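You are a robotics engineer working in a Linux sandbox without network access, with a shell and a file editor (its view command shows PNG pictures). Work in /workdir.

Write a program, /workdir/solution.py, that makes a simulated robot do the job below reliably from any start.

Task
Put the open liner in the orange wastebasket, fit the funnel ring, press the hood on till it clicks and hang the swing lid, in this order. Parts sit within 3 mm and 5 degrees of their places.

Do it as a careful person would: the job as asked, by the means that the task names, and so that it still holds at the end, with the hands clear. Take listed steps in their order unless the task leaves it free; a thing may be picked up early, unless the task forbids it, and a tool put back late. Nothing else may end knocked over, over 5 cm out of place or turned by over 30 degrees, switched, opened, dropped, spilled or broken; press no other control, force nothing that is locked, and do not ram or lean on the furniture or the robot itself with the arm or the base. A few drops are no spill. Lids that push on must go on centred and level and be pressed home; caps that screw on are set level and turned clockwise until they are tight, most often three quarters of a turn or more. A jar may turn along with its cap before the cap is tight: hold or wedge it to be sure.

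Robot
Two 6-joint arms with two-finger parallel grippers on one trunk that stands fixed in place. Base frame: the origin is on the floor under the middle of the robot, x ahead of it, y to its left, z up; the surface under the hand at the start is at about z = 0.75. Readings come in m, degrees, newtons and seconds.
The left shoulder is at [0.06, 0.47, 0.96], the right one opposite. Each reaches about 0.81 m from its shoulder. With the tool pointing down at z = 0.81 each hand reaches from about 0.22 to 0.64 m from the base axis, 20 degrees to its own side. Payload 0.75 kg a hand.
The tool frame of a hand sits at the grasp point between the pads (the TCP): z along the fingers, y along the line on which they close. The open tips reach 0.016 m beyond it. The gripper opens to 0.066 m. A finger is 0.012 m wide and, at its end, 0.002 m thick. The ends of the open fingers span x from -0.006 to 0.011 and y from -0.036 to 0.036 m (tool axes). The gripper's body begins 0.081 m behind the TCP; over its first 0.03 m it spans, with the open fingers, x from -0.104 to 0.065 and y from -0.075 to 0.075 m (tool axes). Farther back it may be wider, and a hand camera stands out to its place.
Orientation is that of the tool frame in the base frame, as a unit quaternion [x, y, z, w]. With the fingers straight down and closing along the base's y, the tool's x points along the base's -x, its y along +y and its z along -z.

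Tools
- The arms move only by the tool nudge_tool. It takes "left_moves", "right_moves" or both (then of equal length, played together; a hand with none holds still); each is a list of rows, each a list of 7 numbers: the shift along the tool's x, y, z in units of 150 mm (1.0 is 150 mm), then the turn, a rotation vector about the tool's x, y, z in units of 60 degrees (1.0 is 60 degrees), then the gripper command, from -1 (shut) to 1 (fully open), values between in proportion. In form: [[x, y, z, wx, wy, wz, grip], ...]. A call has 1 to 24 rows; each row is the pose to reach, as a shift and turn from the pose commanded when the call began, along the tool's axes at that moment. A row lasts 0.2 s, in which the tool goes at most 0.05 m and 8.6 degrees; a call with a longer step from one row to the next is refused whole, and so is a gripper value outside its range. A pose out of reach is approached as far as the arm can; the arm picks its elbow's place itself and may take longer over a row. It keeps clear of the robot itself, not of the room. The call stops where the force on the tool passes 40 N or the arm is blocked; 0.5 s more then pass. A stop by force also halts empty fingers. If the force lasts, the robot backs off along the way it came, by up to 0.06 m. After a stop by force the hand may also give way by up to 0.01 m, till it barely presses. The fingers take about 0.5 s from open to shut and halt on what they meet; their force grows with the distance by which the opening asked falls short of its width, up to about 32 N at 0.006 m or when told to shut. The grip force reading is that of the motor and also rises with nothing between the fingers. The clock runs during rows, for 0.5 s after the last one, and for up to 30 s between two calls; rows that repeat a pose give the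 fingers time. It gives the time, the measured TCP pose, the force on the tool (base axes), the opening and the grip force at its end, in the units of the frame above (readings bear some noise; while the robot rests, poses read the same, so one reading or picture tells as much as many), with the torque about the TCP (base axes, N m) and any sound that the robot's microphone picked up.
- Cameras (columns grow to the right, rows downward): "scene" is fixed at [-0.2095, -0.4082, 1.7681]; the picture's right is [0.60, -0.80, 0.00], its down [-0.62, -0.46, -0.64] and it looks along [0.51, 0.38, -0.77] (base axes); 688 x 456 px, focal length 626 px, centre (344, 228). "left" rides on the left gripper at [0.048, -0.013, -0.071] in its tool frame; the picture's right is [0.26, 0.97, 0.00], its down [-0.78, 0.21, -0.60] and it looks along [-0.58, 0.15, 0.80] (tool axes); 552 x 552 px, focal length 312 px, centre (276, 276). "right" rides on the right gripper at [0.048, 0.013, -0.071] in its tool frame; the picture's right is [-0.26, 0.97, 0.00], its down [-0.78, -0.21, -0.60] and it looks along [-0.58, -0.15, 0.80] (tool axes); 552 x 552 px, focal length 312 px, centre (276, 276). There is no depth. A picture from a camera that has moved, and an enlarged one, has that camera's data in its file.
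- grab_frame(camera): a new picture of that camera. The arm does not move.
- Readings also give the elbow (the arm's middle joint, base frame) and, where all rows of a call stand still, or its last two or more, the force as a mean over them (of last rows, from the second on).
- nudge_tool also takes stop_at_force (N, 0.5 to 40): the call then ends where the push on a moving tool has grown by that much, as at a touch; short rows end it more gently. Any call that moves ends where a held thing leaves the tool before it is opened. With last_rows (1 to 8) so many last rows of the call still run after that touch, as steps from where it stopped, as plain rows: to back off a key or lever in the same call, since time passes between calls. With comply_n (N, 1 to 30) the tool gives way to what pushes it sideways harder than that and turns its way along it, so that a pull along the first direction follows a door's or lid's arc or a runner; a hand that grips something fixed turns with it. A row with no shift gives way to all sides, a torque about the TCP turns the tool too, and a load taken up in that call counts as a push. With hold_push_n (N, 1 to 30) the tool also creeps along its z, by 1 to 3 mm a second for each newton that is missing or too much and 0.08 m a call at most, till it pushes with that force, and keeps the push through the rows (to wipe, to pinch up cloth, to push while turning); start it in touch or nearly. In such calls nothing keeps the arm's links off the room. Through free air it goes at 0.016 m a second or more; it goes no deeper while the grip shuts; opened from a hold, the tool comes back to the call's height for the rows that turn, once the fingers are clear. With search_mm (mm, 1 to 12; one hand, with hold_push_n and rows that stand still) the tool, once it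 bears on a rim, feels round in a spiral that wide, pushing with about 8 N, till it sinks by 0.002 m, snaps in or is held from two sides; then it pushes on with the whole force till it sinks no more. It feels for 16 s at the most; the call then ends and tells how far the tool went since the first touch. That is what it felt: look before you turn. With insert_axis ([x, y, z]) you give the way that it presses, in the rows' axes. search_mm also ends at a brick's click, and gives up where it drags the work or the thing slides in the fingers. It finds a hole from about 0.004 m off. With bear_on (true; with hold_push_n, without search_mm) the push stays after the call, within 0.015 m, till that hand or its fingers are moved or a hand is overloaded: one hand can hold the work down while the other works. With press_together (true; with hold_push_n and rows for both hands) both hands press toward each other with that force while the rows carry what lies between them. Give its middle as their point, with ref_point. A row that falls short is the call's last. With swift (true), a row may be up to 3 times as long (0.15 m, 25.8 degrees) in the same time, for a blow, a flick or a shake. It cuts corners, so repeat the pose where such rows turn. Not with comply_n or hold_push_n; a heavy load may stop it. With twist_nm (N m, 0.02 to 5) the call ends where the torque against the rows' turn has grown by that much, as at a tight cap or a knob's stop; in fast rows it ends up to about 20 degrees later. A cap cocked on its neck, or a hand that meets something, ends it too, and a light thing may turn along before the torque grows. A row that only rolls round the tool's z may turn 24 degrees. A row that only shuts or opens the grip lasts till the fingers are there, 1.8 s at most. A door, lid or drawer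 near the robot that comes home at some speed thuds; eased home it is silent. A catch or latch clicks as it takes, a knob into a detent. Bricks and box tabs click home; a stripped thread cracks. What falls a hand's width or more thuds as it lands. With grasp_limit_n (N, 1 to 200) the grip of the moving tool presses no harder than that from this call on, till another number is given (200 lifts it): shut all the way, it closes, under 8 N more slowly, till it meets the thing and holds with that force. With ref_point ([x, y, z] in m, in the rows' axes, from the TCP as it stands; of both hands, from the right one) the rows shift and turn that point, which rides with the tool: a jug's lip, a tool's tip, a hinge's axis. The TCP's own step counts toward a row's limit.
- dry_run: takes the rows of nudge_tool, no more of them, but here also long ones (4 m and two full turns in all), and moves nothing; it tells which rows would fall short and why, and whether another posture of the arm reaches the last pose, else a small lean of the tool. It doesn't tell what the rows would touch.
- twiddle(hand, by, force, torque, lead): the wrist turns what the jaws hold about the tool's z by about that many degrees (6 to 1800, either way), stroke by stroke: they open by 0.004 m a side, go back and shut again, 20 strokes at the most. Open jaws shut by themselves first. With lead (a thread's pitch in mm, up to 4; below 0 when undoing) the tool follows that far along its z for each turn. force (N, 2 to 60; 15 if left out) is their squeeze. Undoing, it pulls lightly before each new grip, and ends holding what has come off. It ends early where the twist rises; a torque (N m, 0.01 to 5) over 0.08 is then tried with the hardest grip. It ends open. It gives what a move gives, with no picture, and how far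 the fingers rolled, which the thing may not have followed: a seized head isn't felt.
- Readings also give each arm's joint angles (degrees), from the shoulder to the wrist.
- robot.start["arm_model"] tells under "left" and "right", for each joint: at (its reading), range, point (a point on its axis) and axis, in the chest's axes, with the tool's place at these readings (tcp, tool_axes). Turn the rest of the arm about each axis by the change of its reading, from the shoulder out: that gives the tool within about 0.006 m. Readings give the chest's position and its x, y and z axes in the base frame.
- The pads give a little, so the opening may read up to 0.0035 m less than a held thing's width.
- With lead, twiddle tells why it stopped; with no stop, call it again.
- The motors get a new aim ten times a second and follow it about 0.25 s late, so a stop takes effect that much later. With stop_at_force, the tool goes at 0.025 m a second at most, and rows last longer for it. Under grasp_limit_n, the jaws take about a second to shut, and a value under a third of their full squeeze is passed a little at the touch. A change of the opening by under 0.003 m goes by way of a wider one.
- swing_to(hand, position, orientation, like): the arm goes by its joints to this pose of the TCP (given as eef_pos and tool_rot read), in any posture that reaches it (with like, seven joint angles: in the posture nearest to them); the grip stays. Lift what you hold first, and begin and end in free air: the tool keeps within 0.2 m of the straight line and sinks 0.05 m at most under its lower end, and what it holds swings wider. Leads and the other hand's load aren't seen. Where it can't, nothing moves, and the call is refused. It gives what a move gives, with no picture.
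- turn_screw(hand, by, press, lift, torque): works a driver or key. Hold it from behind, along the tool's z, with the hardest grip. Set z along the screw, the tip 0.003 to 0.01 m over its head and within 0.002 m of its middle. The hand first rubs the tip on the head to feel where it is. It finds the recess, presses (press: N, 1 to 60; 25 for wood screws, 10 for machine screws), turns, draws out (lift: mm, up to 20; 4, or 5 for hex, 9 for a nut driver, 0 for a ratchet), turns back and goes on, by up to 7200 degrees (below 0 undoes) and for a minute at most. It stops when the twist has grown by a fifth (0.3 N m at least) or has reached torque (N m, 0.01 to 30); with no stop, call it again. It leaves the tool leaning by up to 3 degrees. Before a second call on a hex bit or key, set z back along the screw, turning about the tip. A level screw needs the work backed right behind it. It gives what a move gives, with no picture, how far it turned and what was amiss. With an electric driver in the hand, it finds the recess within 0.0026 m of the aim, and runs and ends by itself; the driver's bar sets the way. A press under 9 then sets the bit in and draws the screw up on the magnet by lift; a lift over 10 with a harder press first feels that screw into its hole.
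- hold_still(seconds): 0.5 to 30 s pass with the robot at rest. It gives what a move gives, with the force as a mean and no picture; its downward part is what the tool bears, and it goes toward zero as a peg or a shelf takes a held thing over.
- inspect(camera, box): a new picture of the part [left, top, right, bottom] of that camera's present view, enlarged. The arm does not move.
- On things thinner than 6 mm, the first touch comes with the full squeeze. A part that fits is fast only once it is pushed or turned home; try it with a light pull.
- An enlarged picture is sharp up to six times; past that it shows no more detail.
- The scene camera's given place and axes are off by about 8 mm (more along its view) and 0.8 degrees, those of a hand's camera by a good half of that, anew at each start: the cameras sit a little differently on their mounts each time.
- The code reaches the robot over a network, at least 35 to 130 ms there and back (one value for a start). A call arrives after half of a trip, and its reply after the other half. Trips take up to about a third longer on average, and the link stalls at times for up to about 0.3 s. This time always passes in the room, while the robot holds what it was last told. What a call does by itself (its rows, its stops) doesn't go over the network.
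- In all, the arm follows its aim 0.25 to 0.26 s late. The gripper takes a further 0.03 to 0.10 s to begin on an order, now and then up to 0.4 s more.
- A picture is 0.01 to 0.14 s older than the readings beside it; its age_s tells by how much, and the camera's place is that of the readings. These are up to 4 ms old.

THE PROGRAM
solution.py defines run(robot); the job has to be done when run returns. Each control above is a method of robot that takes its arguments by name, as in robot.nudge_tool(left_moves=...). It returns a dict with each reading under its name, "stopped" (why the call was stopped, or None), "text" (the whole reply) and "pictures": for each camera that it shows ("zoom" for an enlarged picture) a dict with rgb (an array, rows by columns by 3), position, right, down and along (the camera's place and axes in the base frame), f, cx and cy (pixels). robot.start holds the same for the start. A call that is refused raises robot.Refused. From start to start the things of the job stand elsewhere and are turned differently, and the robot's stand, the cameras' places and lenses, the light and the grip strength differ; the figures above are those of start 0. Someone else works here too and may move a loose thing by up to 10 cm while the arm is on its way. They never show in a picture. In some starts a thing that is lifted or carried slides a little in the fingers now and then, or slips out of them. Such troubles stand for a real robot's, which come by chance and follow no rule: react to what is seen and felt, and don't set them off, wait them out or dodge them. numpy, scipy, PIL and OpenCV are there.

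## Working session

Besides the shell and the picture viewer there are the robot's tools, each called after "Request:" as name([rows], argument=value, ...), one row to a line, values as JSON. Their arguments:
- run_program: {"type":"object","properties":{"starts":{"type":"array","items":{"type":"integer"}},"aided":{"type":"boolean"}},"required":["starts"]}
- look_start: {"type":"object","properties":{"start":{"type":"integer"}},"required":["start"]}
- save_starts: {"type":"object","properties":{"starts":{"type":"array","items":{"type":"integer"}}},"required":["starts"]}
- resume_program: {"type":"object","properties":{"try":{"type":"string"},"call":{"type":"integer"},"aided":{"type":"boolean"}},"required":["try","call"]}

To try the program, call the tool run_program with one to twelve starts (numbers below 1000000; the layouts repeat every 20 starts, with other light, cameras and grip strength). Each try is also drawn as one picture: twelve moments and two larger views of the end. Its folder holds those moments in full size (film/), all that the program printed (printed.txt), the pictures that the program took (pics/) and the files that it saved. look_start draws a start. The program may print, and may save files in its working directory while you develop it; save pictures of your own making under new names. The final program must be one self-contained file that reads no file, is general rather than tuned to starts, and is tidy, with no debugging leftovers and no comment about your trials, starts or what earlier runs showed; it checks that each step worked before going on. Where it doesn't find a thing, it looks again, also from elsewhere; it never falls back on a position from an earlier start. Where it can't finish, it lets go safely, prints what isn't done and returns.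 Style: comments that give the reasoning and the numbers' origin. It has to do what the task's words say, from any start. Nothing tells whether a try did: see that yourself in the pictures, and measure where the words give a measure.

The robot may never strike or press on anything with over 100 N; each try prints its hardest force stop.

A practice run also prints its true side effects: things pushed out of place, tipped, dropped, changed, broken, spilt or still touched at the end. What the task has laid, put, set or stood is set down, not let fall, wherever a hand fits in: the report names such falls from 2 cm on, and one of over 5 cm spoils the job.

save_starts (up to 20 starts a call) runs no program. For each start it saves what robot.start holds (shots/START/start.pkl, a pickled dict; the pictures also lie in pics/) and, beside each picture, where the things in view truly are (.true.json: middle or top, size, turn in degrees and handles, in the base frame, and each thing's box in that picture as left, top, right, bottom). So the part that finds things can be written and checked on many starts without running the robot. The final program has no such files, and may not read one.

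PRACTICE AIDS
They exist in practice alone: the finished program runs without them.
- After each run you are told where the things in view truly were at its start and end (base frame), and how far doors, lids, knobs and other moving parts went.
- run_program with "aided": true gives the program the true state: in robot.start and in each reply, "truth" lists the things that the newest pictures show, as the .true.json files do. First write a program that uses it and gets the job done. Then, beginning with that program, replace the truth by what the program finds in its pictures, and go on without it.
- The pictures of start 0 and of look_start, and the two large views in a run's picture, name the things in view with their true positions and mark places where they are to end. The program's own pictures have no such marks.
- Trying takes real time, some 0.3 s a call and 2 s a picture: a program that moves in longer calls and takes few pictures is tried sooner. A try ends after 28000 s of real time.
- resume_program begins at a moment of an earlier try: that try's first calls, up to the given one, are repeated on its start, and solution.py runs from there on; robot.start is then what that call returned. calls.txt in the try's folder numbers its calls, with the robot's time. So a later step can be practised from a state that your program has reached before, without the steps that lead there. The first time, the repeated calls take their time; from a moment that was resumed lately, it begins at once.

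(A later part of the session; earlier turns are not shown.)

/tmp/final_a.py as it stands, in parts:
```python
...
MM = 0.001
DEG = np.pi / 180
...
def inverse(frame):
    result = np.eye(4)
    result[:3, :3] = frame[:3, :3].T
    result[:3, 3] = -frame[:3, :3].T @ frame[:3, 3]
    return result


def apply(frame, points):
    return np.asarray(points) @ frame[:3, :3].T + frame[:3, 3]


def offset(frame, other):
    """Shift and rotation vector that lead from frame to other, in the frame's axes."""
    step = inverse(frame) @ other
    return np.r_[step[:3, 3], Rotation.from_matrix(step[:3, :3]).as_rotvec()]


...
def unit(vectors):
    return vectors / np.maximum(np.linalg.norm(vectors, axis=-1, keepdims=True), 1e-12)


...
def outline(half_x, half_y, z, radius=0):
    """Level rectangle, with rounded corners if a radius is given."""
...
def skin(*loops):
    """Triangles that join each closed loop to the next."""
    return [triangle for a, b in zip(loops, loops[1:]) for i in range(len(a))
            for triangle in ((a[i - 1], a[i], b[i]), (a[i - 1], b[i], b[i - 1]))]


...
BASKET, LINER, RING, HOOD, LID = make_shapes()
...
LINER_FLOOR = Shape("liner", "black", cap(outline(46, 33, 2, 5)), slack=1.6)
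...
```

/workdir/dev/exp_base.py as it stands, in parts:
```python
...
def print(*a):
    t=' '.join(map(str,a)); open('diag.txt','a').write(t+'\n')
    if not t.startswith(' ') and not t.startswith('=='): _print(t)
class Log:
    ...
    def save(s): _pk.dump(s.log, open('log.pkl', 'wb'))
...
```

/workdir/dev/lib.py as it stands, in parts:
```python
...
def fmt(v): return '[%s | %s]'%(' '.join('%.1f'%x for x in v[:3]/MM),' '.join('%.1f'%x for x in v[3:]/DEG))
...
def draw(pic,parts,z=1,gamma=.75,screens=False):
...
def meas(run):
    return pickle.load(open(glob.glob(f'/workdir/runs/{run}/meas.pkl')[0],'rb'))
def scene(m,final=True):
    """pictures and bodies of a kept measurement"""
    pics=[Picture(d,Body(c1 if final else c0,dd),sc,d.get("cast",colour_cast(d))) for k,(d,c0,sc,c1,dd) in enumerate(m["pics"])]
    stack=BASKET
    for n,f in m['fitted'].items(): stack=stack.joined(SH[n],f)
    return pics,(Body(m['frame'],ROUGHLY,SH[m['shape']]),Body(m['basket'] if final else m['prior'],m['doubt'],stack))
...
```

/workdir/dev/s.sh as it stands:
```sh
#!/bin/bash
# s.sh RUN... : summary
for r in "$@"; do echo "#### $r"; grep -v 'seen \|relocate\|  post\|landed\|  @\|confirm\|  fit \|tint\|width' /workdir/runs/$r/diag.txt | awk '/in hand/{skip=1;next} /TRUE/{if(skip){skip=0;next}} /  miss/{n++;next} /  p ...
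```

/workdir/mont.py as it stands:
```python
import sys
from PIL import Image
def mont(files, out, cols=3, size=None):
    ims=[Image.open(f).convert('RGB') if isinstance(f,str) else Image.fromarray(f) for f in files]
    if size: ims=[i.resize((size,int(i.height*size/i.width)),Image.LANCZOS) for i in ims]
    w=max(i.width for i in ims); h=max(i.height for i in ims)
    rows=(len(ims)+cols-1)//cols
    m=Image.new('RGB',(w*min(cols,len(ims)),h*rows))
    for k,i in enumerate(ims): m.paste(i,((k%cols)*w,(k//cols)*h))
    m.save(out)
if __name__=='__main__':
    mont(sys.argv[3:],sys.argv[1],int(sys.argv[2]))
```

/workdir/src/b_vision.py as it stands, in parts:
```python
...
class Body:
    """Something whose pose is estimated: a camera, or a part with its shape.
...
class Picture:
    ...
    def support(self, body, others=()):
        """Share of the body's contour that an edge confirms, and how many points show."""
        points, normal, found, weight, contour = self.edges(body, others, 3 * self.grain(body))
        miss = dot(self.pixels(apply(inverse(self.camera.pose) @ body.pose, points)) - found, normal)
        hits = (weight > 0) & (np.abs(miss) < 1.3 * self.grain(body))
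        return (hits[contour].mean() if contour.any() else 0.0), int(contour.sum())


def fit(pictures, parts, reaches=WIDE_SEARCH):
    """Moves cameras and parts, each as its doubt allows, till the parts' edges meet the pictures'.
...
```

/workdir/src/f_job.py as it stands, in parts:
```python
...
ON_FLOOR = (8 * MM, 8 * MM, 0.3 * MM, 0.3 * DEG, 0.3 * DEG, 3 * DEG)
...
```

```bash
cd /workdir && dev/s.sh 044_start326 044_start333 044_start343 044_start355
```

```text
#### 044_start326
== liner ['l 28,46/0 l40 t 18 c18'] 73.6
(3 looks) above right [2.6 -3.2 -0.0 | -0.3 -0.1 -0.1]
 above left [2.0 0.2 -0.0 | 0.1 0.0 -0.3]
 sits [2.3 -1.5 -0.0 | -0.1 -0.0 -0.2]
 TRUE liner [ 2.2 0.2 -13. ] yaw tilt 0 0.886
== nudge right 1 2.3 [1.0 2.4 -41.8 | 6.8 32.0 2.0] 204.6
 gauge 0.0362 0.1
 TRUE liner [ 0.2 6.3 -8. ] yaw tilt 0 0.895
 above left [2.6 3.0 -0.0 | 0.1 0.0 0.7]
 above right [2.6 4.6 0.0 | 0.1 0.0 0.7]
 sits [2.6 3.8 -0.0 | 0.1 0.0 0.7]
 TRUE liner [ 2.6 4.4 -13. ] yaw tilt 0 0.886
== nudge right 1 3.0 [-3.9 2.4 -35.8 | 6.8 32.0 2.0] 286.6
 gauge 0.036 0.0
 TRUE liner [ -1.2 2.6 -13. ] yaw tilt 0 0.886
 above right [-1.0 1.8 -0.0 | 0.0 0.0 -0.7]
 above left [-1.0 2.6 -0.0 | 0.1 0.0 -0.7]
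 sits [-1.0 2.2 -0.0 | 0.0 0.0 -0.7]
 TRUE liner [ -0.3 2.2 -13. ] yaw tilt 0 0.886
== funnel ring ['r 0,47/40 l 8 t 13 c4'] 365.6
(2 looks) went in [1.2 0.7 1.8 | -0.1 0.1 0.4] highest 2.1 [-2.3, -2.9, -1.6]
 sits [2.7 -2.9 0.4 | 0.1 0.2 0.1]
 TRUE funnel ring [ 1.2 -2.6 65. ] yaw 0.0 tilt 0 0 
== nudge left 2 3.1 [1.8 -33.0 -11.0 | -73.2 -0.0 164.4] 503.1
 TRUE funnel ring [ 1.3 0.6 66. ] yaw -1.0 tilt 0 0 
 sits [3.5 0.8 2.4 | 0.2 0.6 -0.1]
 TRUE funnel ring [ 1.3 0.6 65. ] yaw -1.0 tilt 0 0 
== nudge right 3 3.9 [-0.8 -33.0 -11.0 | -73.2 -0.0 164.4] 563.9
 TRUE funnel ring [-0.6 1.3 66. ] yaw 0.0 tilt 0 0 
 sits [2.3 1.1 2.4 | 0.1 0.6 0.0]
 TRUE funnel ring [-0.6 1.3 65. ] yaw 0.0 tilt 0 0 
== hood ['r 61,0/0 l 0 t 5 c0', 'r 61,0/0 l48 t 29 c7'] 620.1
(2 looks) went in [4.9 2.6 -1.8 | 0.1 -0.2 -0.3] highest -1.5 [-3.3, -1.6, -1.4]
 sits [2.5 0.5 2.2 | -0.3 0.5 -0.4]
 TRUE hood [ 0. 0. 92.] yaw 0.0 tilt 0 0 
 press [55.0 -57.0 18.0 | 34.6 34.1 84.4] [-55.0 57.0 18.0 | -16.8 19.8 138.7]
 push 0.75 [-2.5, 1.2, 4.9] [-7.3, -5.3, 5.0] [ 0.6 -0.2 5.7] [1.9 1.4 5. ]
 !! 388 nudge_tool snap None
 push 1.0 [-7.0, 3.6, 4.8] [0.5, 1.0, 8.8] [ 0.7 -0.3 4.4] [1.8 1.2 4.1]
== swing lid ['l 0,0/0 l48 t 14 c12'] 838.5
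(2 looks) went in [0.4 0.5 0.5 | 0.1 -0.3 0.5] highest 0.9 [-3.8, 3.0, -2.2]
 sits [0.5 0.2 0.7 | -0.1 0.0 0.2]
 TRUE swing lid [ 1.3 0.6 106. ] yaw 0.0 tilt 0 0 
Done.
cpu 96
#### 044_start333
== liner ['r -40,46/0 l16 t -82 c9'] 75.2
(4 looks) above left [0.0 -4.2 -0.0 | 0.0 -0.0 2.7]
 above right [-0.9 -3.2 -0.0 | -0.0 0.0 2.6]
 sits [-0.4 -3.7 -0.0 | -0.0 -0.0 2.6]
 TRUE liner [ -0.2 4.1 -13. ] yaw tilt 0 0.886
== nudge right 0 5.4 [-16.5 2.4 -53.8 | 0.0 -11.0 179.7] 233.9
 gauge 0.036 0.1
 TRUE liner [ 0. 0. -12.] yaw tilt 0 0.889
 above right [-1.6 -0.9 -0.0 | -0.0 -0.0 1.4]
 above left [-1.0 -1.8 -0.0 | 0.0 0.0 1.5]
 sits [-1.3 -1.4 -0.0 | 0.0 0.0 1.4]
 TRUE liner [ 1.4 1.8 -13. ] yaw tilt 0 0.886
== funnel ring ['r 0,47/40 l 0 t -26 c1'] 309.2
(2 looks) went in [1.3 -0.5 2.2 | -0.2 -0.4 -0.3] highest 3.0 [0.8, 1.0, 0.0]
 sits [1.9 2.5 -0.6 | -0.4 -0.3 -0.0]
 TRUE funnel ring [-1.6 -2.8 65. ] yaw 0.0 tilt 0 0 
== nudge right 0 2.7 [-0.1 -33.0 -11.0 | -25.1 -0.0 178.2] 439.4
 TRUE funnel ring [-0.8 1.2 66. ] yaw 1.0 tilt 0 0 
 sits [1.1 -0.9 0.3 | -0.6 -0.3 0.1]
 TRUE funnel ring [-0.8 1.2 65. ] yaw 0.0 tilt 0 0 
== hood ['r 61,0/0 l 0 t 32 c0'] 492.3
(2 looks) went in [-1.3 2.7 -1.2 | -0.6 -0.1 1.4] highest -0.4 [-1.2, -1.9, -0.7]
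 sits [-0.4 0.1 3.5 | 0.3 0.2 1.9]
 TRUE hood [ 1. -0.2 92. ] yaw 0.0 tilt 0 0 
 press [0.0 57.0 18.0 | -13.8 16.7 78.0] [0.0 -57.0 18.0 | 31.4 20.8 -109.5]
 push 0.5 [-0.2, 1.4, 6.6] [-0.6, -0.9, 6.6] [ 3. -1.3 8.2] [2.3 1.3 6.6]
 !! 310 nudge_tool snap None
 push 0.75 [-7.4, 7.6, 4.1] [-1.9, -1.2, 6.9] [ 2.5 -1.4 7.2] [2.3 1. 5.7]
== swing lid ['l 0,0/0 l 8 t 17 c1', 'r 0,0/0 l32 t -10 c6'] 659.6
(2 looks) went in [0.3 0.6 2.5 | 0.4 -0.2 -0.2] highest 3.1 [0.6, -1.2, -0.5]
 sits [2.1 0.4 2.2 | -1.5 -0.1 -0.0]
Done.
cpu 102
#### 044_start343
== liner ['l 43,46/0 l 8 t 67 c5', 'r 60,-33/0 l48 t -2 c18'] 73.9
(3 looks) above left [8.3 9.5 0.0 | 0.1 -0.1 -0.2]
 above right [8.1 6.4 -0.0 | -0.0 -0.1 -0.3]
 sits [8.2 8.0 0.0 | 0.0 -0.1 -0.3]
 TRUE liner [ 7. 7. -13.] yaw tilt 0 0.886
== nudge right 1 8.1 [0.5 2.4 -41.8 | 7.0 16.0 1.0] 294.1
 gauge 0.036 0.0
 TRUE liner [ 0.1 5.4 -13. ] yaw tilt 0 0.886
 above right [0.5 4.7 -0.0 | -0.0 -0.0 -0.9]
 above left [1.0 7.5 -0.0 | 0.1 -0.0 -0.7]
 sits [0.8 6.1 -0.0 | 0.1 -0.0 -0.8]
 TRUE liner [ 0.1 5.4 -13. ] yaw tilt 0 0.886
== nudge right 2 6.5 [3.2 2.4 -47.8 | -24.9 -10.8 177.0] 358.2
 gauge 0.036 0.1
 TRUE liner [ -0.7 1.9 -13. ] yaw tilt 0 0.886
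 above left [-0.5 4.7 -0.0 | 0.1 0.1 0.2]
 above right [-0.4 2.1 -0.0 | -0.0 0.0 0.3]
 sits [-0.5 3.4 -0.0 | 0.0 0.0 0.2]
 TRUE liner [ -1.1 2.8 -13. ] yaw tilt 0 0.886
== nudge right 2 3.5 [-1.5 2.4 -47.8 | -24.9 -10.8 177.0] 439.0
 gauge 0.036 0.1
 TRUE liner [ -0.6 -1.3 -12. ] yaw tilt 0 0.886
 above right [0.8 -0.7 -0.0 | -0.0 -0.0 -0.8]
 above left [0.6 -1.7 -0.0 | -0.1 -0.0 -0.9]
 sits [0.7 -1.2 -0.0 | -0.1 -0.0 -0.8]
 TRUE liner [ 0. 0. -13.] yaw tilt 0 0.886
== funnel ring ['r 62,0/35 l 8 t -19 c5'] 516.6
(2 looks) went in [2.4 -2.2 2.1 | -0.6 0.3 0.0] highest 3.2 [-3.6, -6.1, -0.2]
 sits [-2.3 0.2 0.7 | 0.6 0.6 -0.0]
 TRUE funnel ring [-2.2 0.3 65. ] yaw 0.0 tilt 0 0 
== hood ['r 61,0/0 l 8 t 33 c0'] 674.0
(2 looks) went in [-2.9 2.2 1.0 | -0.1 -0.3 0.2] highest 1.7 [-4.4, -4.7, -2.5]
 sits [-1.0 -1.4 3.6 | 0.0 -0.6 -0.7]
 TRUE hood [ 0. 0. 92.] yaw 0.0 tilt 0 0 
 press [30.0 -57.0 18.0 | -9.0 34.4 -88.2] [-30.0 57.0 18.0 | -15.8 15.6 89.6]
 push 0.5 [2.7, -3.0, 7.4] [-2.6, -1.1, 6.0] [ 2.3 -1.8 9.3] [2.9 0.8 5.9]
 !! 388 nudge_tool snap None
 push 0.75 [2.0, -1.0, 6.4] [-0.5, -0.7, 5.6] [ 2.5 -1.8 8.6] [2.9 1.1 5. ]
== swing lid ['l 0,0/0 l 8 t -55 c2', 'r 0,0/0 l48 t -60 c10'] 863.1
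(2 looks) went in [0.3 -0.1 0.1 | -0.0 -0.7 -0.1] highest 0.9 [1.5, 1.9, 0.7]
 sits [-1.3 0.4 0.5 | -0.5 -0.9 -0.7]
 TRUE swing lid [ -1.3 0.6 106. ] yaw 0.0 tilt 0 0 
Done.
cpu 129
#### 044_start355
== liner ['l -46,46/0 l 0 t 87 c1', 'r 60,27/0 l16 t -14 c8'] 74.0
(3 looks) above left [6.8 9.6 0.0 | 0.2 -0.0 -0.3]
 above right [6.9 6.9 0.0 | -0.0 -0.0 -0.3]
 sits [6.9 8.3 0.0 | 0.1 -0.0 -0.3]
 TRUE liner [ 7.5 7. -13. ] yaw tilt 0 0.886
== nudge right 2 8.3 [0.8 2.4 -53.8 | -12.5 -10.9 178.7] 278.3
 gauge 0.0359 0.1
 TRUE liner [ 4.4 -1. -13. ] yaw tilt 0 0.886
 above right [4.1 -0.4 0.0 | -0.0 -0.0 2.4]
 above left [4.5 -0.3 -0.0 | -0.0 -0.1 2.5]
 sits [4.3 -0.4 -0.0 | -0.0 -0.1 2.5]
 TRUE liner [ 4.4 -1. -13. ] yaw tilt 0 0.886
== nudge right 1 5.5 [-8.3 2.4 -41.8 | 7.0 8.0 0.5] 355.9
 gauge 0.0359 0.0
 TRUE liner [ -0.5 -2.2 -13. ] yaw tilt 0 0.886
 above left [-0.0 -1.7 -0.0 | 0.0 -0.0 1.3]
 above right [-0.1 -2.2 0.0 | -0.0 0.0 1.3]
 sits [-0.1 -2.0 -0.0 | 0.0 -0.0 1.3]
 TRUE liner [ -0.5 -2.2 -13. ] yaw tilt 0 0.886
== nudge right 0 2.8 [-14.7 2.4 -53.8 | 7.0 8.0 0.5] 423.1
 gauge 0.0359 0.0
 TRUE liner [ 0.5 -1.9 -13. ] yaw tilt 0 0.887
 above right [-0.1 -1.9 0.0 | -0.0 0.0 1.0]
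 above left [0.1 -1.5 -0.0 | 0.0 -0.0 1.1]
 sits [0.0 -1.7 -0.0 | -0.0 -0.0 1.0]
 TRUE liner [ -0.5 -2.2 -13. ] yaw tilt 0 0.886
== funnel ring ['r 20,47/40 l 8 t -12 c5'] 497.5
(2 looks) went in [1.2 0.5 2.5 | -0.6 -0.4 0.1] highest 3.6 [-1.2, -0.6, -0.2]
 sits [-0.7 -4.7 2.6 | 0.1 -0.0 -0.8]
 TRUE funnel ring [-1.2 -3.4 65. ] yaw 0.0 tilt 0 0 
== nudge right 2 5.3 [-5.7 -33.0 -11.0 | -12.6 -0.0 179.6] 627.3
 TRUE funnel ring [-1. -0.2 66. ] yaw 1.0 tilt 0 0 
 sits [-0.8 -2.1 2.6 | 0.2 -0.1 -0.3]
 TRUE funnel ring [-1. -0.2 65. ] yaw 1.0 tilt 0 0 
== hood ['r 61,0/0 l 0 t -68 c0'] 677.6
(2 looks) went in [1.6 2.8 -0.6 | 0.4 0.3 -0.8] highest 0.4 [2.0, 2.4, -1.1]
 sits [-0.1 -4.2 3.8 | -0.3 -0.2 -1.1]
 TRUE hood [ 0. 0. 92.] yaw 0.0 tilt 0 0 
 press [-0.0 -57.0 18.0 | 21.9 26.8 -76.5] [0.0 57.0 18.0 | -15.7 15.7 88.9]
 push 0.5 [-1.6, 0.8, 6.4] [-3.1, -3.3, 3.9] [ 1.2 -2.5 8.5] [1.6 1.1 4.7]
 !! 400 nudge_tool snap None
 push 0.75 [-2.0, 3.4, 6.4] [-1.1, -1.1, 5.1] [ 0.9 -2.1 8. ] [1.2 1.1 3.5]
== swing lid ['l 0,0/0 l 0 t -24 c0', 'r 0,0/0 l24 t -72 c8'] 836.9
(2 looks) went in [-0.9 1.8 3.6 | 0.6 1.3 -0.9] highest 5.4 [0.6, -0.5, 3.9]
 went in [1.1 1.3 1.1 | 0.5 -0.5 0.5] highest 2.0 [0.1, 0.6, -0.2]
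 sits [-1.5 1.8 0.4 | 1.2 -0.1 -0.1]
 TRUE swing lid [ -2. -0.4 106. ] yaw 0.0 tilt 1 0 
Done.
cpu 121
```

```bash
cd /workdir/dev && cat > t_above.py <<'E'
from lib import *
for f in sorted(glob.glob('/workdir/runs/04[34]*/meas.pkl')):
    run=f.split('/')[3]
    for k,m in enumerate(meas(run)):
        if m['shape']!='liner' or m['held'] or len(m['pics'])!=1: continue
        T={t['name']:t for t in m['truth']}
        if 'open liner' not in T or 'orange wastebasket' not in T: continue
        B=m['basket']; d=B[:3,:3].T@(np.array(T['open liner']['centre'])-T['orange wastebasket']['centre'])/MM
        e=(inverse(B)@m['frame'])[:2,3]/MM-d[:2]
        c=apply(inverse(B),m['pics'][0][3][:3,3])/MM; c0=apply(inverse(m['prior']),m['pics'][0][1][:3,3])/MM
        w=unit(c[:2])
        pics,bodies=scene(m)
        print(run,k,'cam',c.round(),'elev %.0f'%(np.arctan2(c[2]-140,np.hypot(*c[:2]))/DEG),'moved',(c-c0).round(1),'err',e.round(1),'toward cam %.1f across %.1f'%(e@w,e@[-w[1],w[0]]),*['%.2f/%d'%pics[0].support(b,bodies) for b in bodies])
E
python3 t_above.py
```

```text
043_start306 2 cam [-32.  68. 414.] elev 75 moved [-0.7 -0.7 -1.2] err [0.1 0.6] toward cam 0.5 across -0.3 0.98/143 1.00/176
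043_start306 3 cam [ 35.   9. 354.] elev 81 moved [-2.  -4.  -7.1] err [-0.6  0.8] toward cam -0.4 across 0.9 0.93/123 0.96/157
043_start306 4 cam [ 35.  10. 355.] elev 80 moved [ 0.2 -4.8 -6.8] err [-0.3 -0. ] toward cam -0.3 across 0.1 0.97/133 0.97/156
043_start306 5 cam [-30.  63. 414.] elev 76 moved [-0.  -2.1 -1.6] err [ 0.4 -0.1] toward cam -0.2 across -0.3 0.94/168 0.99/177
043_start306 6 cam [-34.  61. 419.] elev 76 moved [-0.4 -5.4 -1.6] err [0.9 0.5] toward cam 0.0 across -1.0 0.91/159 0.97/176
043_start306 7 cam [ 37.  10. 356.] elev 80 moved [ 0.9 -4.8 -6.6] err [0.1 0.6] toward cam 0.2 across 0.6 1.00/129 0.99/157
043_start314 3 cam [-18. -16. 425.] elev 85 moved [ 1.3  1.2 -3.7] err [-0.8  1.5] toward cam -0.4 across -1.7 0.86/127 0.99/171
043_start314 4 cam [-10.  26. 421.] elev 84 moved [ 1.   0.3 -6.3] err [-0.2  0.5] toward cam 0.5 across -0.0 0.94/132 0.93/165
043_start314 5 cam [-10.  25. 421.] elev 85 moved [ 0.7 -0.4 -6.3] err [ 0.1 -0.1] toward cam -0.1 across -0.1 0.93/133 0.91/163
043_start314 6 cam [-20. -17. 424.] elev 85 moved [ 0.4 -0.5 -3.3] err [-0.8  1. ] toward cam -0.1 across -1.3 0.87/134 0.99/169
043_start314 7 cam [-17. -15. 423.] elev 85 moved [ 0.2 -0.  -3.6] err [-0.2  1.4] toward cam -0.7 across -1.2 0.78/134 0.99/169
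043_start314 8 cam [ -9.  25. 420.] elev 85 moved [ 0.5  0.1 -6. ] err [0.3 0.4] toward cam 0.3 across -0.4 0.96/131 0.96/163
043_start314 9 cam [-11.  26. 423.] elev 84 moved [-0.2 -0.2 -6. ] err [-0.4 -0.3] toward cam -0.1 across 0.4 0.95/133 0.94/165
043_start314 10 cam [-19. -18. 423.] elev 85 moved [-0.8 -0.1 -3.3] err [-1.   0.7] toward cam 0.2 across -1.2 0.82/134 0.99/169
043_start323 3 cam [ 58. -38. 409.] elev 75 moved [-3.7  1.6 -6.3] err [ 0.9 -0.3] toward cam 0.9 across 0.2 0.87/134 0.95/168
043_start323 4 cam [  8.  19. 413.] elev 86 moved [ 0.4 -1.5 -3.5] err [ 0.9 -1.1] toward cam -0.7 across -1.2 0.85/134 0.98/165
043_start323 5 cam [  9.  19. 411.] elev 86 moved [-0.1 -0.7 -3.8] err [ 1.  -1.3] toward cam -0.8 across -1.5 0.87/134 0.99/165
043_start323 6 cam [ 62. -38. 409.] elev 75 moved [ 0.2  2.3 -7. ] err [-0.2 -0.4] toward cam -0.0 across -0.4 0.73/134 0.99/170
043_start323 7 cam [ 57. -38. 411.] elev 76 moved [-5.5  0.3 -5. ] err [2.2 0.9] toward cam 1.3 across 1.9 0.75/134 0.92/169
043_start323 8 cam [  8.  19. 414.] elev 86 moved [ 1.5 -1.1 -3.4] err [ 0.9 -0.8] toward cam -0.4 across -1.1 0.80/134 0.99/165
043_start323 9 cam [  9.  19. 411.] elev 85 moved [ 0.8 -0.7 -3.5] err [ 1.2 -0.9] toward cam -0.3 across -1.5 0.83/134 0.98/164
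043_start323 10 cam [ 63. -40. 408.] elev 74 moved [ 0.6  0.2 -7.6] err [-0.1  1. ] toward cam -0.7 across 0.8 0.77/230 0.92/167
043_start333 2 cam [ -6.  20. 358.] elev 85 moved [-2.  -1.6 -5.4] err [ 0.7 -0.2] toward cam -0.4 across -0.6 0.91/130 0.95/147
043_start333 3 cam [-22. -13. 424.] elev 85 moved [-0.4  2.5 -2.6] err [-0.4  1.1] toward cam -0.2 across -1.2 0.69/134 1.00/171
043_start333 4 cam [-21. -14. 422.] elev 85 moved [-0.2  1.6 -2.6] err [-1.1  0.9] toward cam 0.4 across -1.4 0.75/134 1.00/170
043_start333 5 cam [ -6.  20. 359.] elev 85 moved [-1.7 -1.9 -5.2] err [ 0.1 -0.4] toward cam -0.4 across -0.0 0.90/130 0.93/148
043_start333 6 cam [ -7.  21. 359.] elev 84 moved [-1.  -1.6 -5.2] err [ 0.  -0.4] toward cam -0.4 across 0.1 0.92/129 0.96/146
043_start333 7 cam [-20. -15. 424.] elev 85 moved [ 0.1  2.3 -2.4] err [-1.2  0.8] toward cam 0.5 across -1.3 0.76/134 1.00/171
044_start326 3 cam [-33.  73. 411.] elev 74 moved [-2.5  5.5 -7.3] err [ 0.4 -3.4] toward cam -3.3 across 1.0 0.73/258 0.83/174
044_start326 4 cam [ 37.  13. 362.] elev 80 moved [-0.5 -4.2 -5.3] err [-0.2 -0.1] toward cam -0.2 across 0.0 0.94/127 0.98/150
044_start326 5 cam [ 37.  14. 362.] elev 80 moved [ 0.4 -3.5 -5.1] err [-0.  -1.3] toward cam -0.5 across -1.2 0.90/130 0.96/150
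044_start326 6 cam [-29.  62. 420.] elev 76 moved [ 0.9 -5.9 -2.4] err [-0.   0.2] toward cam 0.2 across -0.0 0.95/174 0.99/172
044_start326 7 cam [-17.  34. 360.] elev 80 moved [ 0.9 -0.6 -3.9] err [-0.7 -0.4] toward cam -0.1 across 0.8 0.95/130 0.99/162
044_start326 8 cam [ 37.  13. 363.] elev 80 moved [-1.  -3.3 -4.8] err [-0.7  0.3] toward cam -0.6 across 0.6 0.95/129 1.00/149
044_start333 4 cam [ -8.  18. 360.] elev 85 moved [-1.2 -2.9 -5.8] err [-0.2 -0. ] toward cam 0.0 across 0.2 0.93/129 0.94/146
044_start333 5 cam [-22. -15. 422.] elev 85 moved [-0.1  1.7 -2.9] err [-1.1  0.9] toward cam 0.4 across -1.4 0.79/134 1.00/171
044_start333 6 cam [-21. -13. 424.] elev 85 moved [-0.4  1.9 -3.3] err [-0.2  0.9] toward cam -0.3 across -0.8 0.82/134 1.00/171
044_start333 7 cam [ -7.  19. 359.] elev 85 moved [-0.1 -2.7 -5.8] err [0.3 0. ] toward cam -0.1 across -0.3 0.95/128 0.95/147
044_start343 3 cam [ 59. -40. 415.] elev 76 moved [-5.2 -1.4 -6.4] err [1.4 2.4] toward cam -0.2 across 2.8 0.93/67 0.80/169
044_start343 4 cam [  6.  21. 411.] elev 85 moved [-1.4  1.8 -3.4] err [ 1.1 -0.6] toward cam -0.3 across -1.2 0.78/105 0.97/168
044_start343 5 cam [  6.  24. 418.] elev 85 moved [-0.   1.3 -3. ] err [ 0.5 -0.7] toward cam -0.6 across -0.6 0.69/134 0.96/169
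044_start343 6 cam [ 60. -43. 416.] elev 75 moved [-2.6 -3.  -6.7] err [0.9 2.1] toward cam -0.5 across 2.2 0.91/197 0.86/168
044_start343 7 cam [ 64. -43. 415.] elev 74 moved [ 1.1 -1.8 -6.2] err [0.5 1.8] toward cam -0.6 across 1.8 0.80/249 0.81/167
044_start343 8 cam [  6.  21. 417.] elev 85 moved [ 0.   1.2 -3.1] err [ 0.6 -0.7] toward cam -0.5 across -0.8 0.65/134 0.95/169
044_start343 9 cam [  9.  21. 418.] elev 85 moved [ 0.   0.5 -2.9] err [ 0.7 -0.7] toward cam -0.4 across -0.9 0.63/134 0.98/168
044_start343 10 cam [ 61. -38. 416.] elev 76 moved [-2.3  3.8 -5.2] err [ 0.6 -1.7] toward cam 1.4 across -1.1 0.84/134 0.80/167
044_start355 3 cam [ 33. -41. 413.] elev 79 moved [-2.3 -2.8 -7.1] err [-0.8  2.6] toward cam -2.5 across 1.1 0.71/191 0.95/167
044_start355 4 cam [ 12.  23. 424.] elev 85 moved [-0.9  2.4 -0.8] err [-0.6 -0.1] toward cam -0.4 across 0.5 0.85/92 0.99/170
044_start355 5 cam [ 10.  21. 424.] elev 85 moved [-1.3 -0.  -1.1] err [-0.3  0.5] toward cam 0.4 across 0.5 0.87/134 1.00/170
044_start355 6 cam [ 32. -36. 414.] elev 80 moved [-3.1  1.  -6. ] err [0.2 0.6] toward cam -0.4 across 0.5 0.92/134 1.00/167
044_start355 7 cam [ 12. -17. 358.] elev 84 moved [-2.2 -0.5 -6.4] err [0.4 0.4] toward cam -0.1 across 0.6 0.78/132 0.99/147
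044_start355 8 cam [ 10.  22. 425.] elev 85 moved [-0.2 -0.  -1.1] err [ 0.3 -0.1] toward cam 0.1 across -0.3 0.84/134 0.98/170
044_start355 9 cam [ 10.  21. 425.] elev 85 moved [-0.1 -0.  -1. ] err [0.4 0.2] toward cam 0.4 across -0.2 0.91/134 0.98/170
044_start355 10 cam [ 13. -18. 357.] elev 84 moved [-1.5  0.3 -6.6] err [0.6 0.6] toward cam -0.2 across 0.8 0.82/131 0.99/149
```

```bash
cd /workdir/dev && cat > t_ab2.py <<'E'
from lib import *
from PIL import Image
ims=[]
for run,k in (('044_start343',6),('044_start343',7),('044_start326',3),('044_start355',3)):
    m=meas(run)[k]; pics,(part,st)=scene(m); part.shape=LINER_FLOOR
    print(run,k,pics[0].support(part,(part,st)),pics[0].support(st,(part,st)),fmt(offset(m['pics'][0][1],m['pics'][0][3])),fmt(offset(m['prior'],m['basket'])))
    ims.append(draw(pics[0],(part,st),gamma=.55))
Image.fromarray(np.vstack([np.hstack(ims[:2]),np.hstack(ims[2:])])).save('/workdir/v/ab2.png')
E
python3 t_ab2.py
```

```text
044_start343 6 (np.float64(0.9537037037037037), 108) (np.float64(0.8571428571428571), 168) [-2.5 -0.5 6.6 | -0.3 0.4 -0.3] [0.6 0.0 0.0 | -0.1 0.0 0.1]
044_start343 7 (np.float64(0.9351851851851852), 108) (np.float64(0.8083832335329342), 167) [-0.8 0.8 6.0 | 0.0 0.0 -0.1] [-0.2 0.0 0.0 | -0.1 -0.1 -0.0]
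044_start326 3 (np.float64(1.0), 108) (np.float64(0.8275862068965517), 174) [0.2 2.9 7.0 | 1.4 0.2 -0.1] [0.3 -0.9 0.0 | 0.3 0.1 -0.1]
044_start355 3 (np.float64(0.9629629629629629), 108) (np.float64(0.9520958083832335), 167) [-2.5 -0.9 7.0 | 0.4 0.5 0.2] [-0.0 -0.3 0.0 | -0.1 0.0 0.4]
```

View /workdir/v/ab2.png

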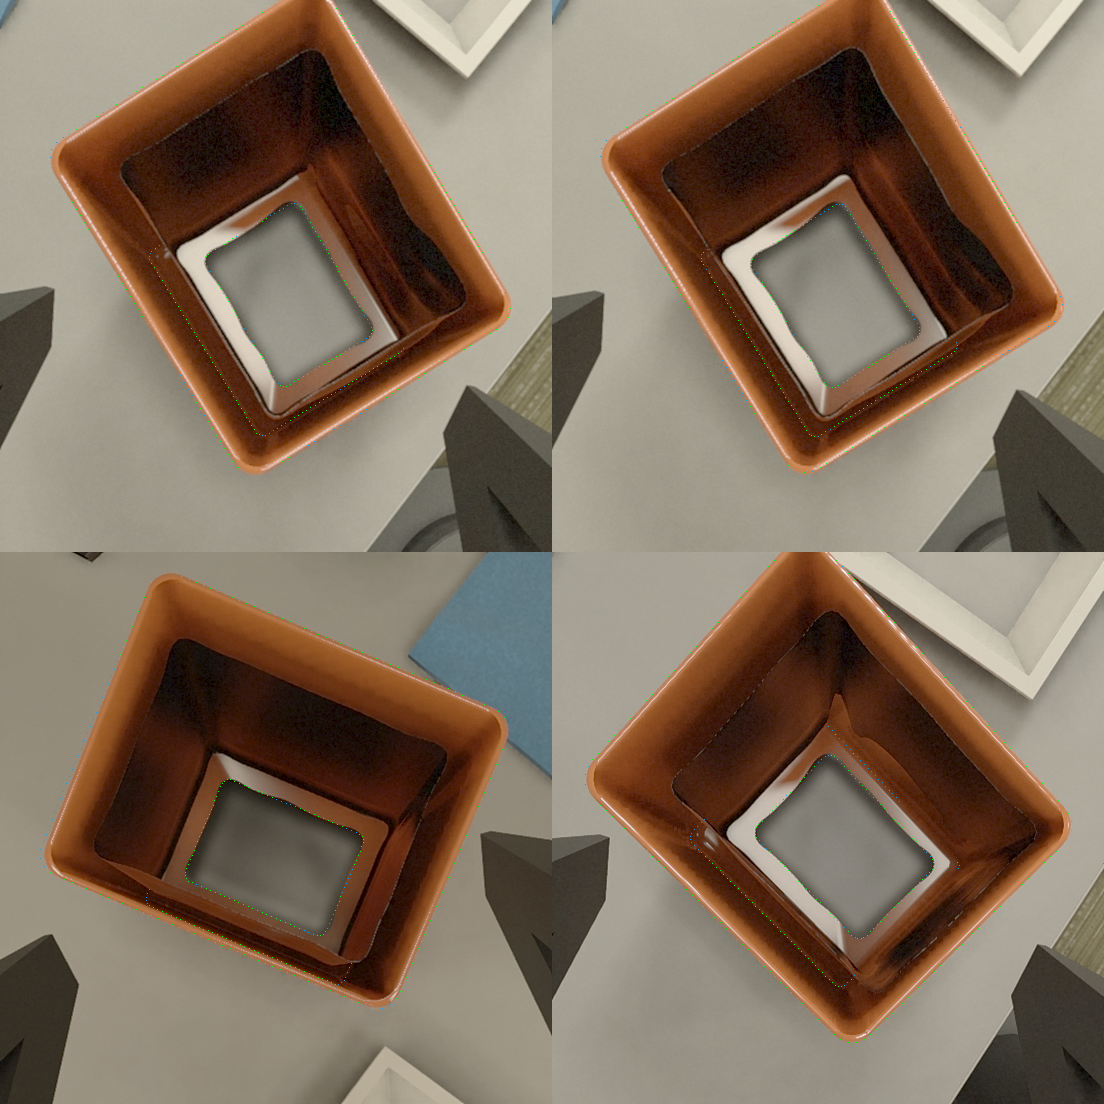

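```bash
cd /workdir/dev && cat > t_ab3.py <<'E'
from lib import *
V={}
V['now']=LINER_FLOOR
c=copy.copy(LINER_FLOOR); c.triangles=np.concatenate([LINER.triangles,np.array(skin(outline(60.8,47.5,100),outline(80,67,100)))*MM]); V['collar']=c
E={k:[] for k in V}
for f in sorted(glob.glob('/workdir/runs/04[34]*/meas.pkl')):
    run=f.split('/')[3]
    for k,m in enumerate(meas(run)):
        if m['shape']!='liner' or m['held'] or len(m['pics'])!=1: continue
        T={t['name']:t for t in m['truth']}
        if 'open liner' not in T or 'orange wastebasket' not in T: continue
        out=[]
        for n,sh in V.items():
            pics,(part,st)=scene(m,False); part=Body(m['starts'][0],ON_FLOOR,sh)
            fit(pics,(part,st)); B=st.pose
            d=B[:3,:3].T@(np.array(T['open liner']['centre'])-T['orange wastebasket']['centre'])/MM
            e=(inverse(B)@part.pose)[:2,3]/MM-d[:2]; E[n].append(e)
            out.append('%s %s %.2f %.2f'%(n,e.round(1),pics[0].support(part,(part,st))[0],pics[0].support(st,(part,st))[0]))
        print(run,k,*['%-36s'%o for o in out])
for n in V:
    e=np.array(E[n]); p=(e[::2]+e[1::2])/2
    print(n,'single rms %.2f max %.1f'%(np.sqrt((e**2).sum(1).mean()),np.linalg.norm(e,axis=1).max()),'pair rms %.2f max %.1f'%(np.sqrt((p**2).sum(1).mean()),np.linalg.norm(p,axis=1).max()))
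E
python3 t_ab3.py
```

```text
043_start306 2 now [0.1 0.6] 1.00 1.00              collar [0.1 0.5] 1.00 1.00          
043_start306 3 now [-0.6  0.8] 0.99 0.96            collar [-0.6  0.8] 0.99 0.96        
043_start306 4 now [-0.3 -0. ] 0.99 0.97            collar [-0.3 -0. ] 0.99 0.97        
043_start306 5 now [ 0.4 -0.1] 1.00 0.99            collar [ 0.4 -0.4] 1.00 0.99        
043_start306 6 now [0.9 0.5] 1.00 0.97              collar [0.9 0. ] 1.00 0.97          
043_start306 7 now [0.1 0.6] 0.99 0.99              collar [0.1 0.6] 0.99 0.99          
043_start314 3 now [-0.8  1.5] 1.00 0.99            collar [-0.8  1.5] 1.00 0.99        
043_start314 4 now [-0.2  0.5] 0.99 0.93            collar [-0.2  0.5] 0.99 0.93        
043_start314 5 now [ 0.1 -0.1] 0.99 0.91            collar [ 0.1 -0.1] 0.99 0.91        
043_start314 6 now [-0.8  1. ] 0.99 0.99            collar [-0.8  1. ] 0.99 0.99        
043_start314 7 now [-0.2  1.4] 1.00 0.99            collar [-0.2  1.4] 1.00 0.99        
043_start314 8 now [0.4 0.4] 1.00 0.94              collar [0.4 0.4] 1.00 0.94          
043_start314 9 now [-0.4 -0.3] 0.98 0.94            collar [-0.4 -0.3] 0.98 0.94        
043_start314 10 now [-1.   0.7] 0.98 0.99            collar [-1.   0.7] 0.98 0.99        
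043_start323 3 now [ 0.9 -0.3] 0.96 0.95            collar [ 0.5 -0.2] 0.96 0.96        
043_start323 4 now [ 0.9 -1.1] 0.99 0.98            collar [ 0.9 -1.1] 0.99 0.98        
043_start323 5 now [ 1.  -1.3] 0.96 0.99            collar [ 1.  -1.3] 0.96 0.99        
043_start323 6 now [-0.2 -0.3] 0.94 0.99            collar [ 0.6 -0.5] 0.94 0.96        
043_start323 7 now [-0.   0.7] 0.94 0.96            collar [ 0.4 -0.1] 0.94 0.99        
043_start323 8 now [ 0.9 -0.8] 0.96 0.99            collar [ 0.9 -0.8] 0.96 0.99        
043_start323 9 now [ 1.2 -0.9] 0.96 0.98            collar [ 1.2 -0.9] 0.96 0.98        
043_start323 10 now [-0.1  1. ] 0.94 0.92            collar [ 0.8 -0.1] 0.94 0.95        
043_start333 2 now [ 0.2 -0.2] 0.98 0.95            collar [ 0.2 -0.2] 0.98 0.95        
043_start333 3 now [-0.4  1.1] 0.99 1.00            collar [-0.4  1.1] 0.99 1.00        
043_start333 4 now [-1.1  0.9] 0.98 1.00            collar [-1.1  0.9] 0.98 1.00        
043_start333 5 now [-0.3 -0.3] 0.99 0.93            collar [-0.3 -0.3] 0.99 0.93        
043_start333 6 now [-0.4 -0.4] 0.98 0.95            collar [-0.4 -0.4] 0.98 0.95        
043_start333 7 now [-1.2  0.8] 0.98 1.00            collar [-1.2  0.8] 0.98 1.00        
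044_start326 3 now [ 0.4 -3.4] 1.00 0.83            collar [-0.2  0.6] 1.00 1.00        
044_start326 4 now [-0.2 -0.1] 1.00 0.98            collar [-0.2 -0.1] 1.00 0.98        
044_start326 5 now [-0.  -1.3] 1.00 0.96            collar [-0.  -1.3] 1.00 0.96        
044_start326 6 now [-0.   0.2] 1.00 0.99            collar [ 0.1 -0.8] 1.00 0.99        
044_start326 7 now [-0.7 -0.4] 0.99 0.99            collar [-0.7 -0.4] 0.99 0.99        
044_start326 8 now [-0.7  0.3] 0.99 1.00            collar [-0.7  0.3] 0.99 1.00        
044_start333 4 now [-0.2 -0. ] 0.99 0.94            collar [-0.2 -0. ] 0.99 0.94        
044_start333 5 now [-1.1  0.9] 0.99 1.00            collar [-1.1  0.9] 0.99 1.00        
044_start333 6 now [-0.2  0.9] 0.99 1.00            collar [-0.2  0.9] 0.99 1.00        
044_start333 7 now [0.3 0. ] 0.99 0.95              collar [0.3 0. ] 0.99 0.95          
044_start343 3 now [1.4 2.4] 0.94 0.80              collar [-0.4 -0.2] 0.96 0.89        
044_start343 4 now [ 1.1 -0.6] 0.98 0.97            collar [ 1.1 -0.6] 0.98 0.97        
044_start343 5 now [ 0.5 -0.7] 1.00 0.96            collar [ 0.5 -0.7] 1.00 0.96        
044_start343 6 now [0.9 2.1] 0.95 0.86              collar [-0.2 -0.6] 0.95 0.86        
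044_start343 7 now [0.5 1.8] 0.94 0.81              collar [ 0.1 -1.9] 0.94 0.83        
044_start343 8 now [ 0.6 -0.7] 0.98 0.95            collar [ 0.6 -0.7] 0.98 0.95        
044_start343 9 now [ 0.7 -0.7] 0.98 0.98            collar [ 0.7 -0.7] 0.98 0.98        
044_start343 10 now [ 0.6 -1.7] 0.97 0.80            collar [-0.1 -0.6] 0.95 0.86        
044_start355 3 now [-0.8  2.6] 0.96 0.95            collar [0.8 0.3] 0.96 0.97          
044_start355 4 now [-0.6 -0.1] 0.99 0.99            collar [-0.6 -0.1] 0.99 0.99        
044_start355 5 now [-0.3  0.5] 0.99 1.00            collar [-0.3  0.5] 0.99 1.00        
044_start355 6 now [0.2 0.6] 0.97 1.00              collar [0.1 0.9] 0.97 1.00          
044_start355 7 now [0.4 0.4] 0.97 0.99              collar [0.4 0.4] 0.97 0.99          
044_start355 8 now [ 0.3 -0.1] 0.98 0.98            collar [ 0.3 -0.1] 0.98 0.98        
044_start355 9 now [0.4 0.2] 0.98 0.98              collar [0.4 0.2] 0.98 0.98          
044_start355 10 now [0.6 0.6] 0.97 0.99              collar [0.6 0.6] 0.97 0.99          
now single rms 1.23 max 3.4 pair rms 0.89 max 1.7
collar single rms 0.94 max 1.9 pair rms 0.77 max 1.4
```

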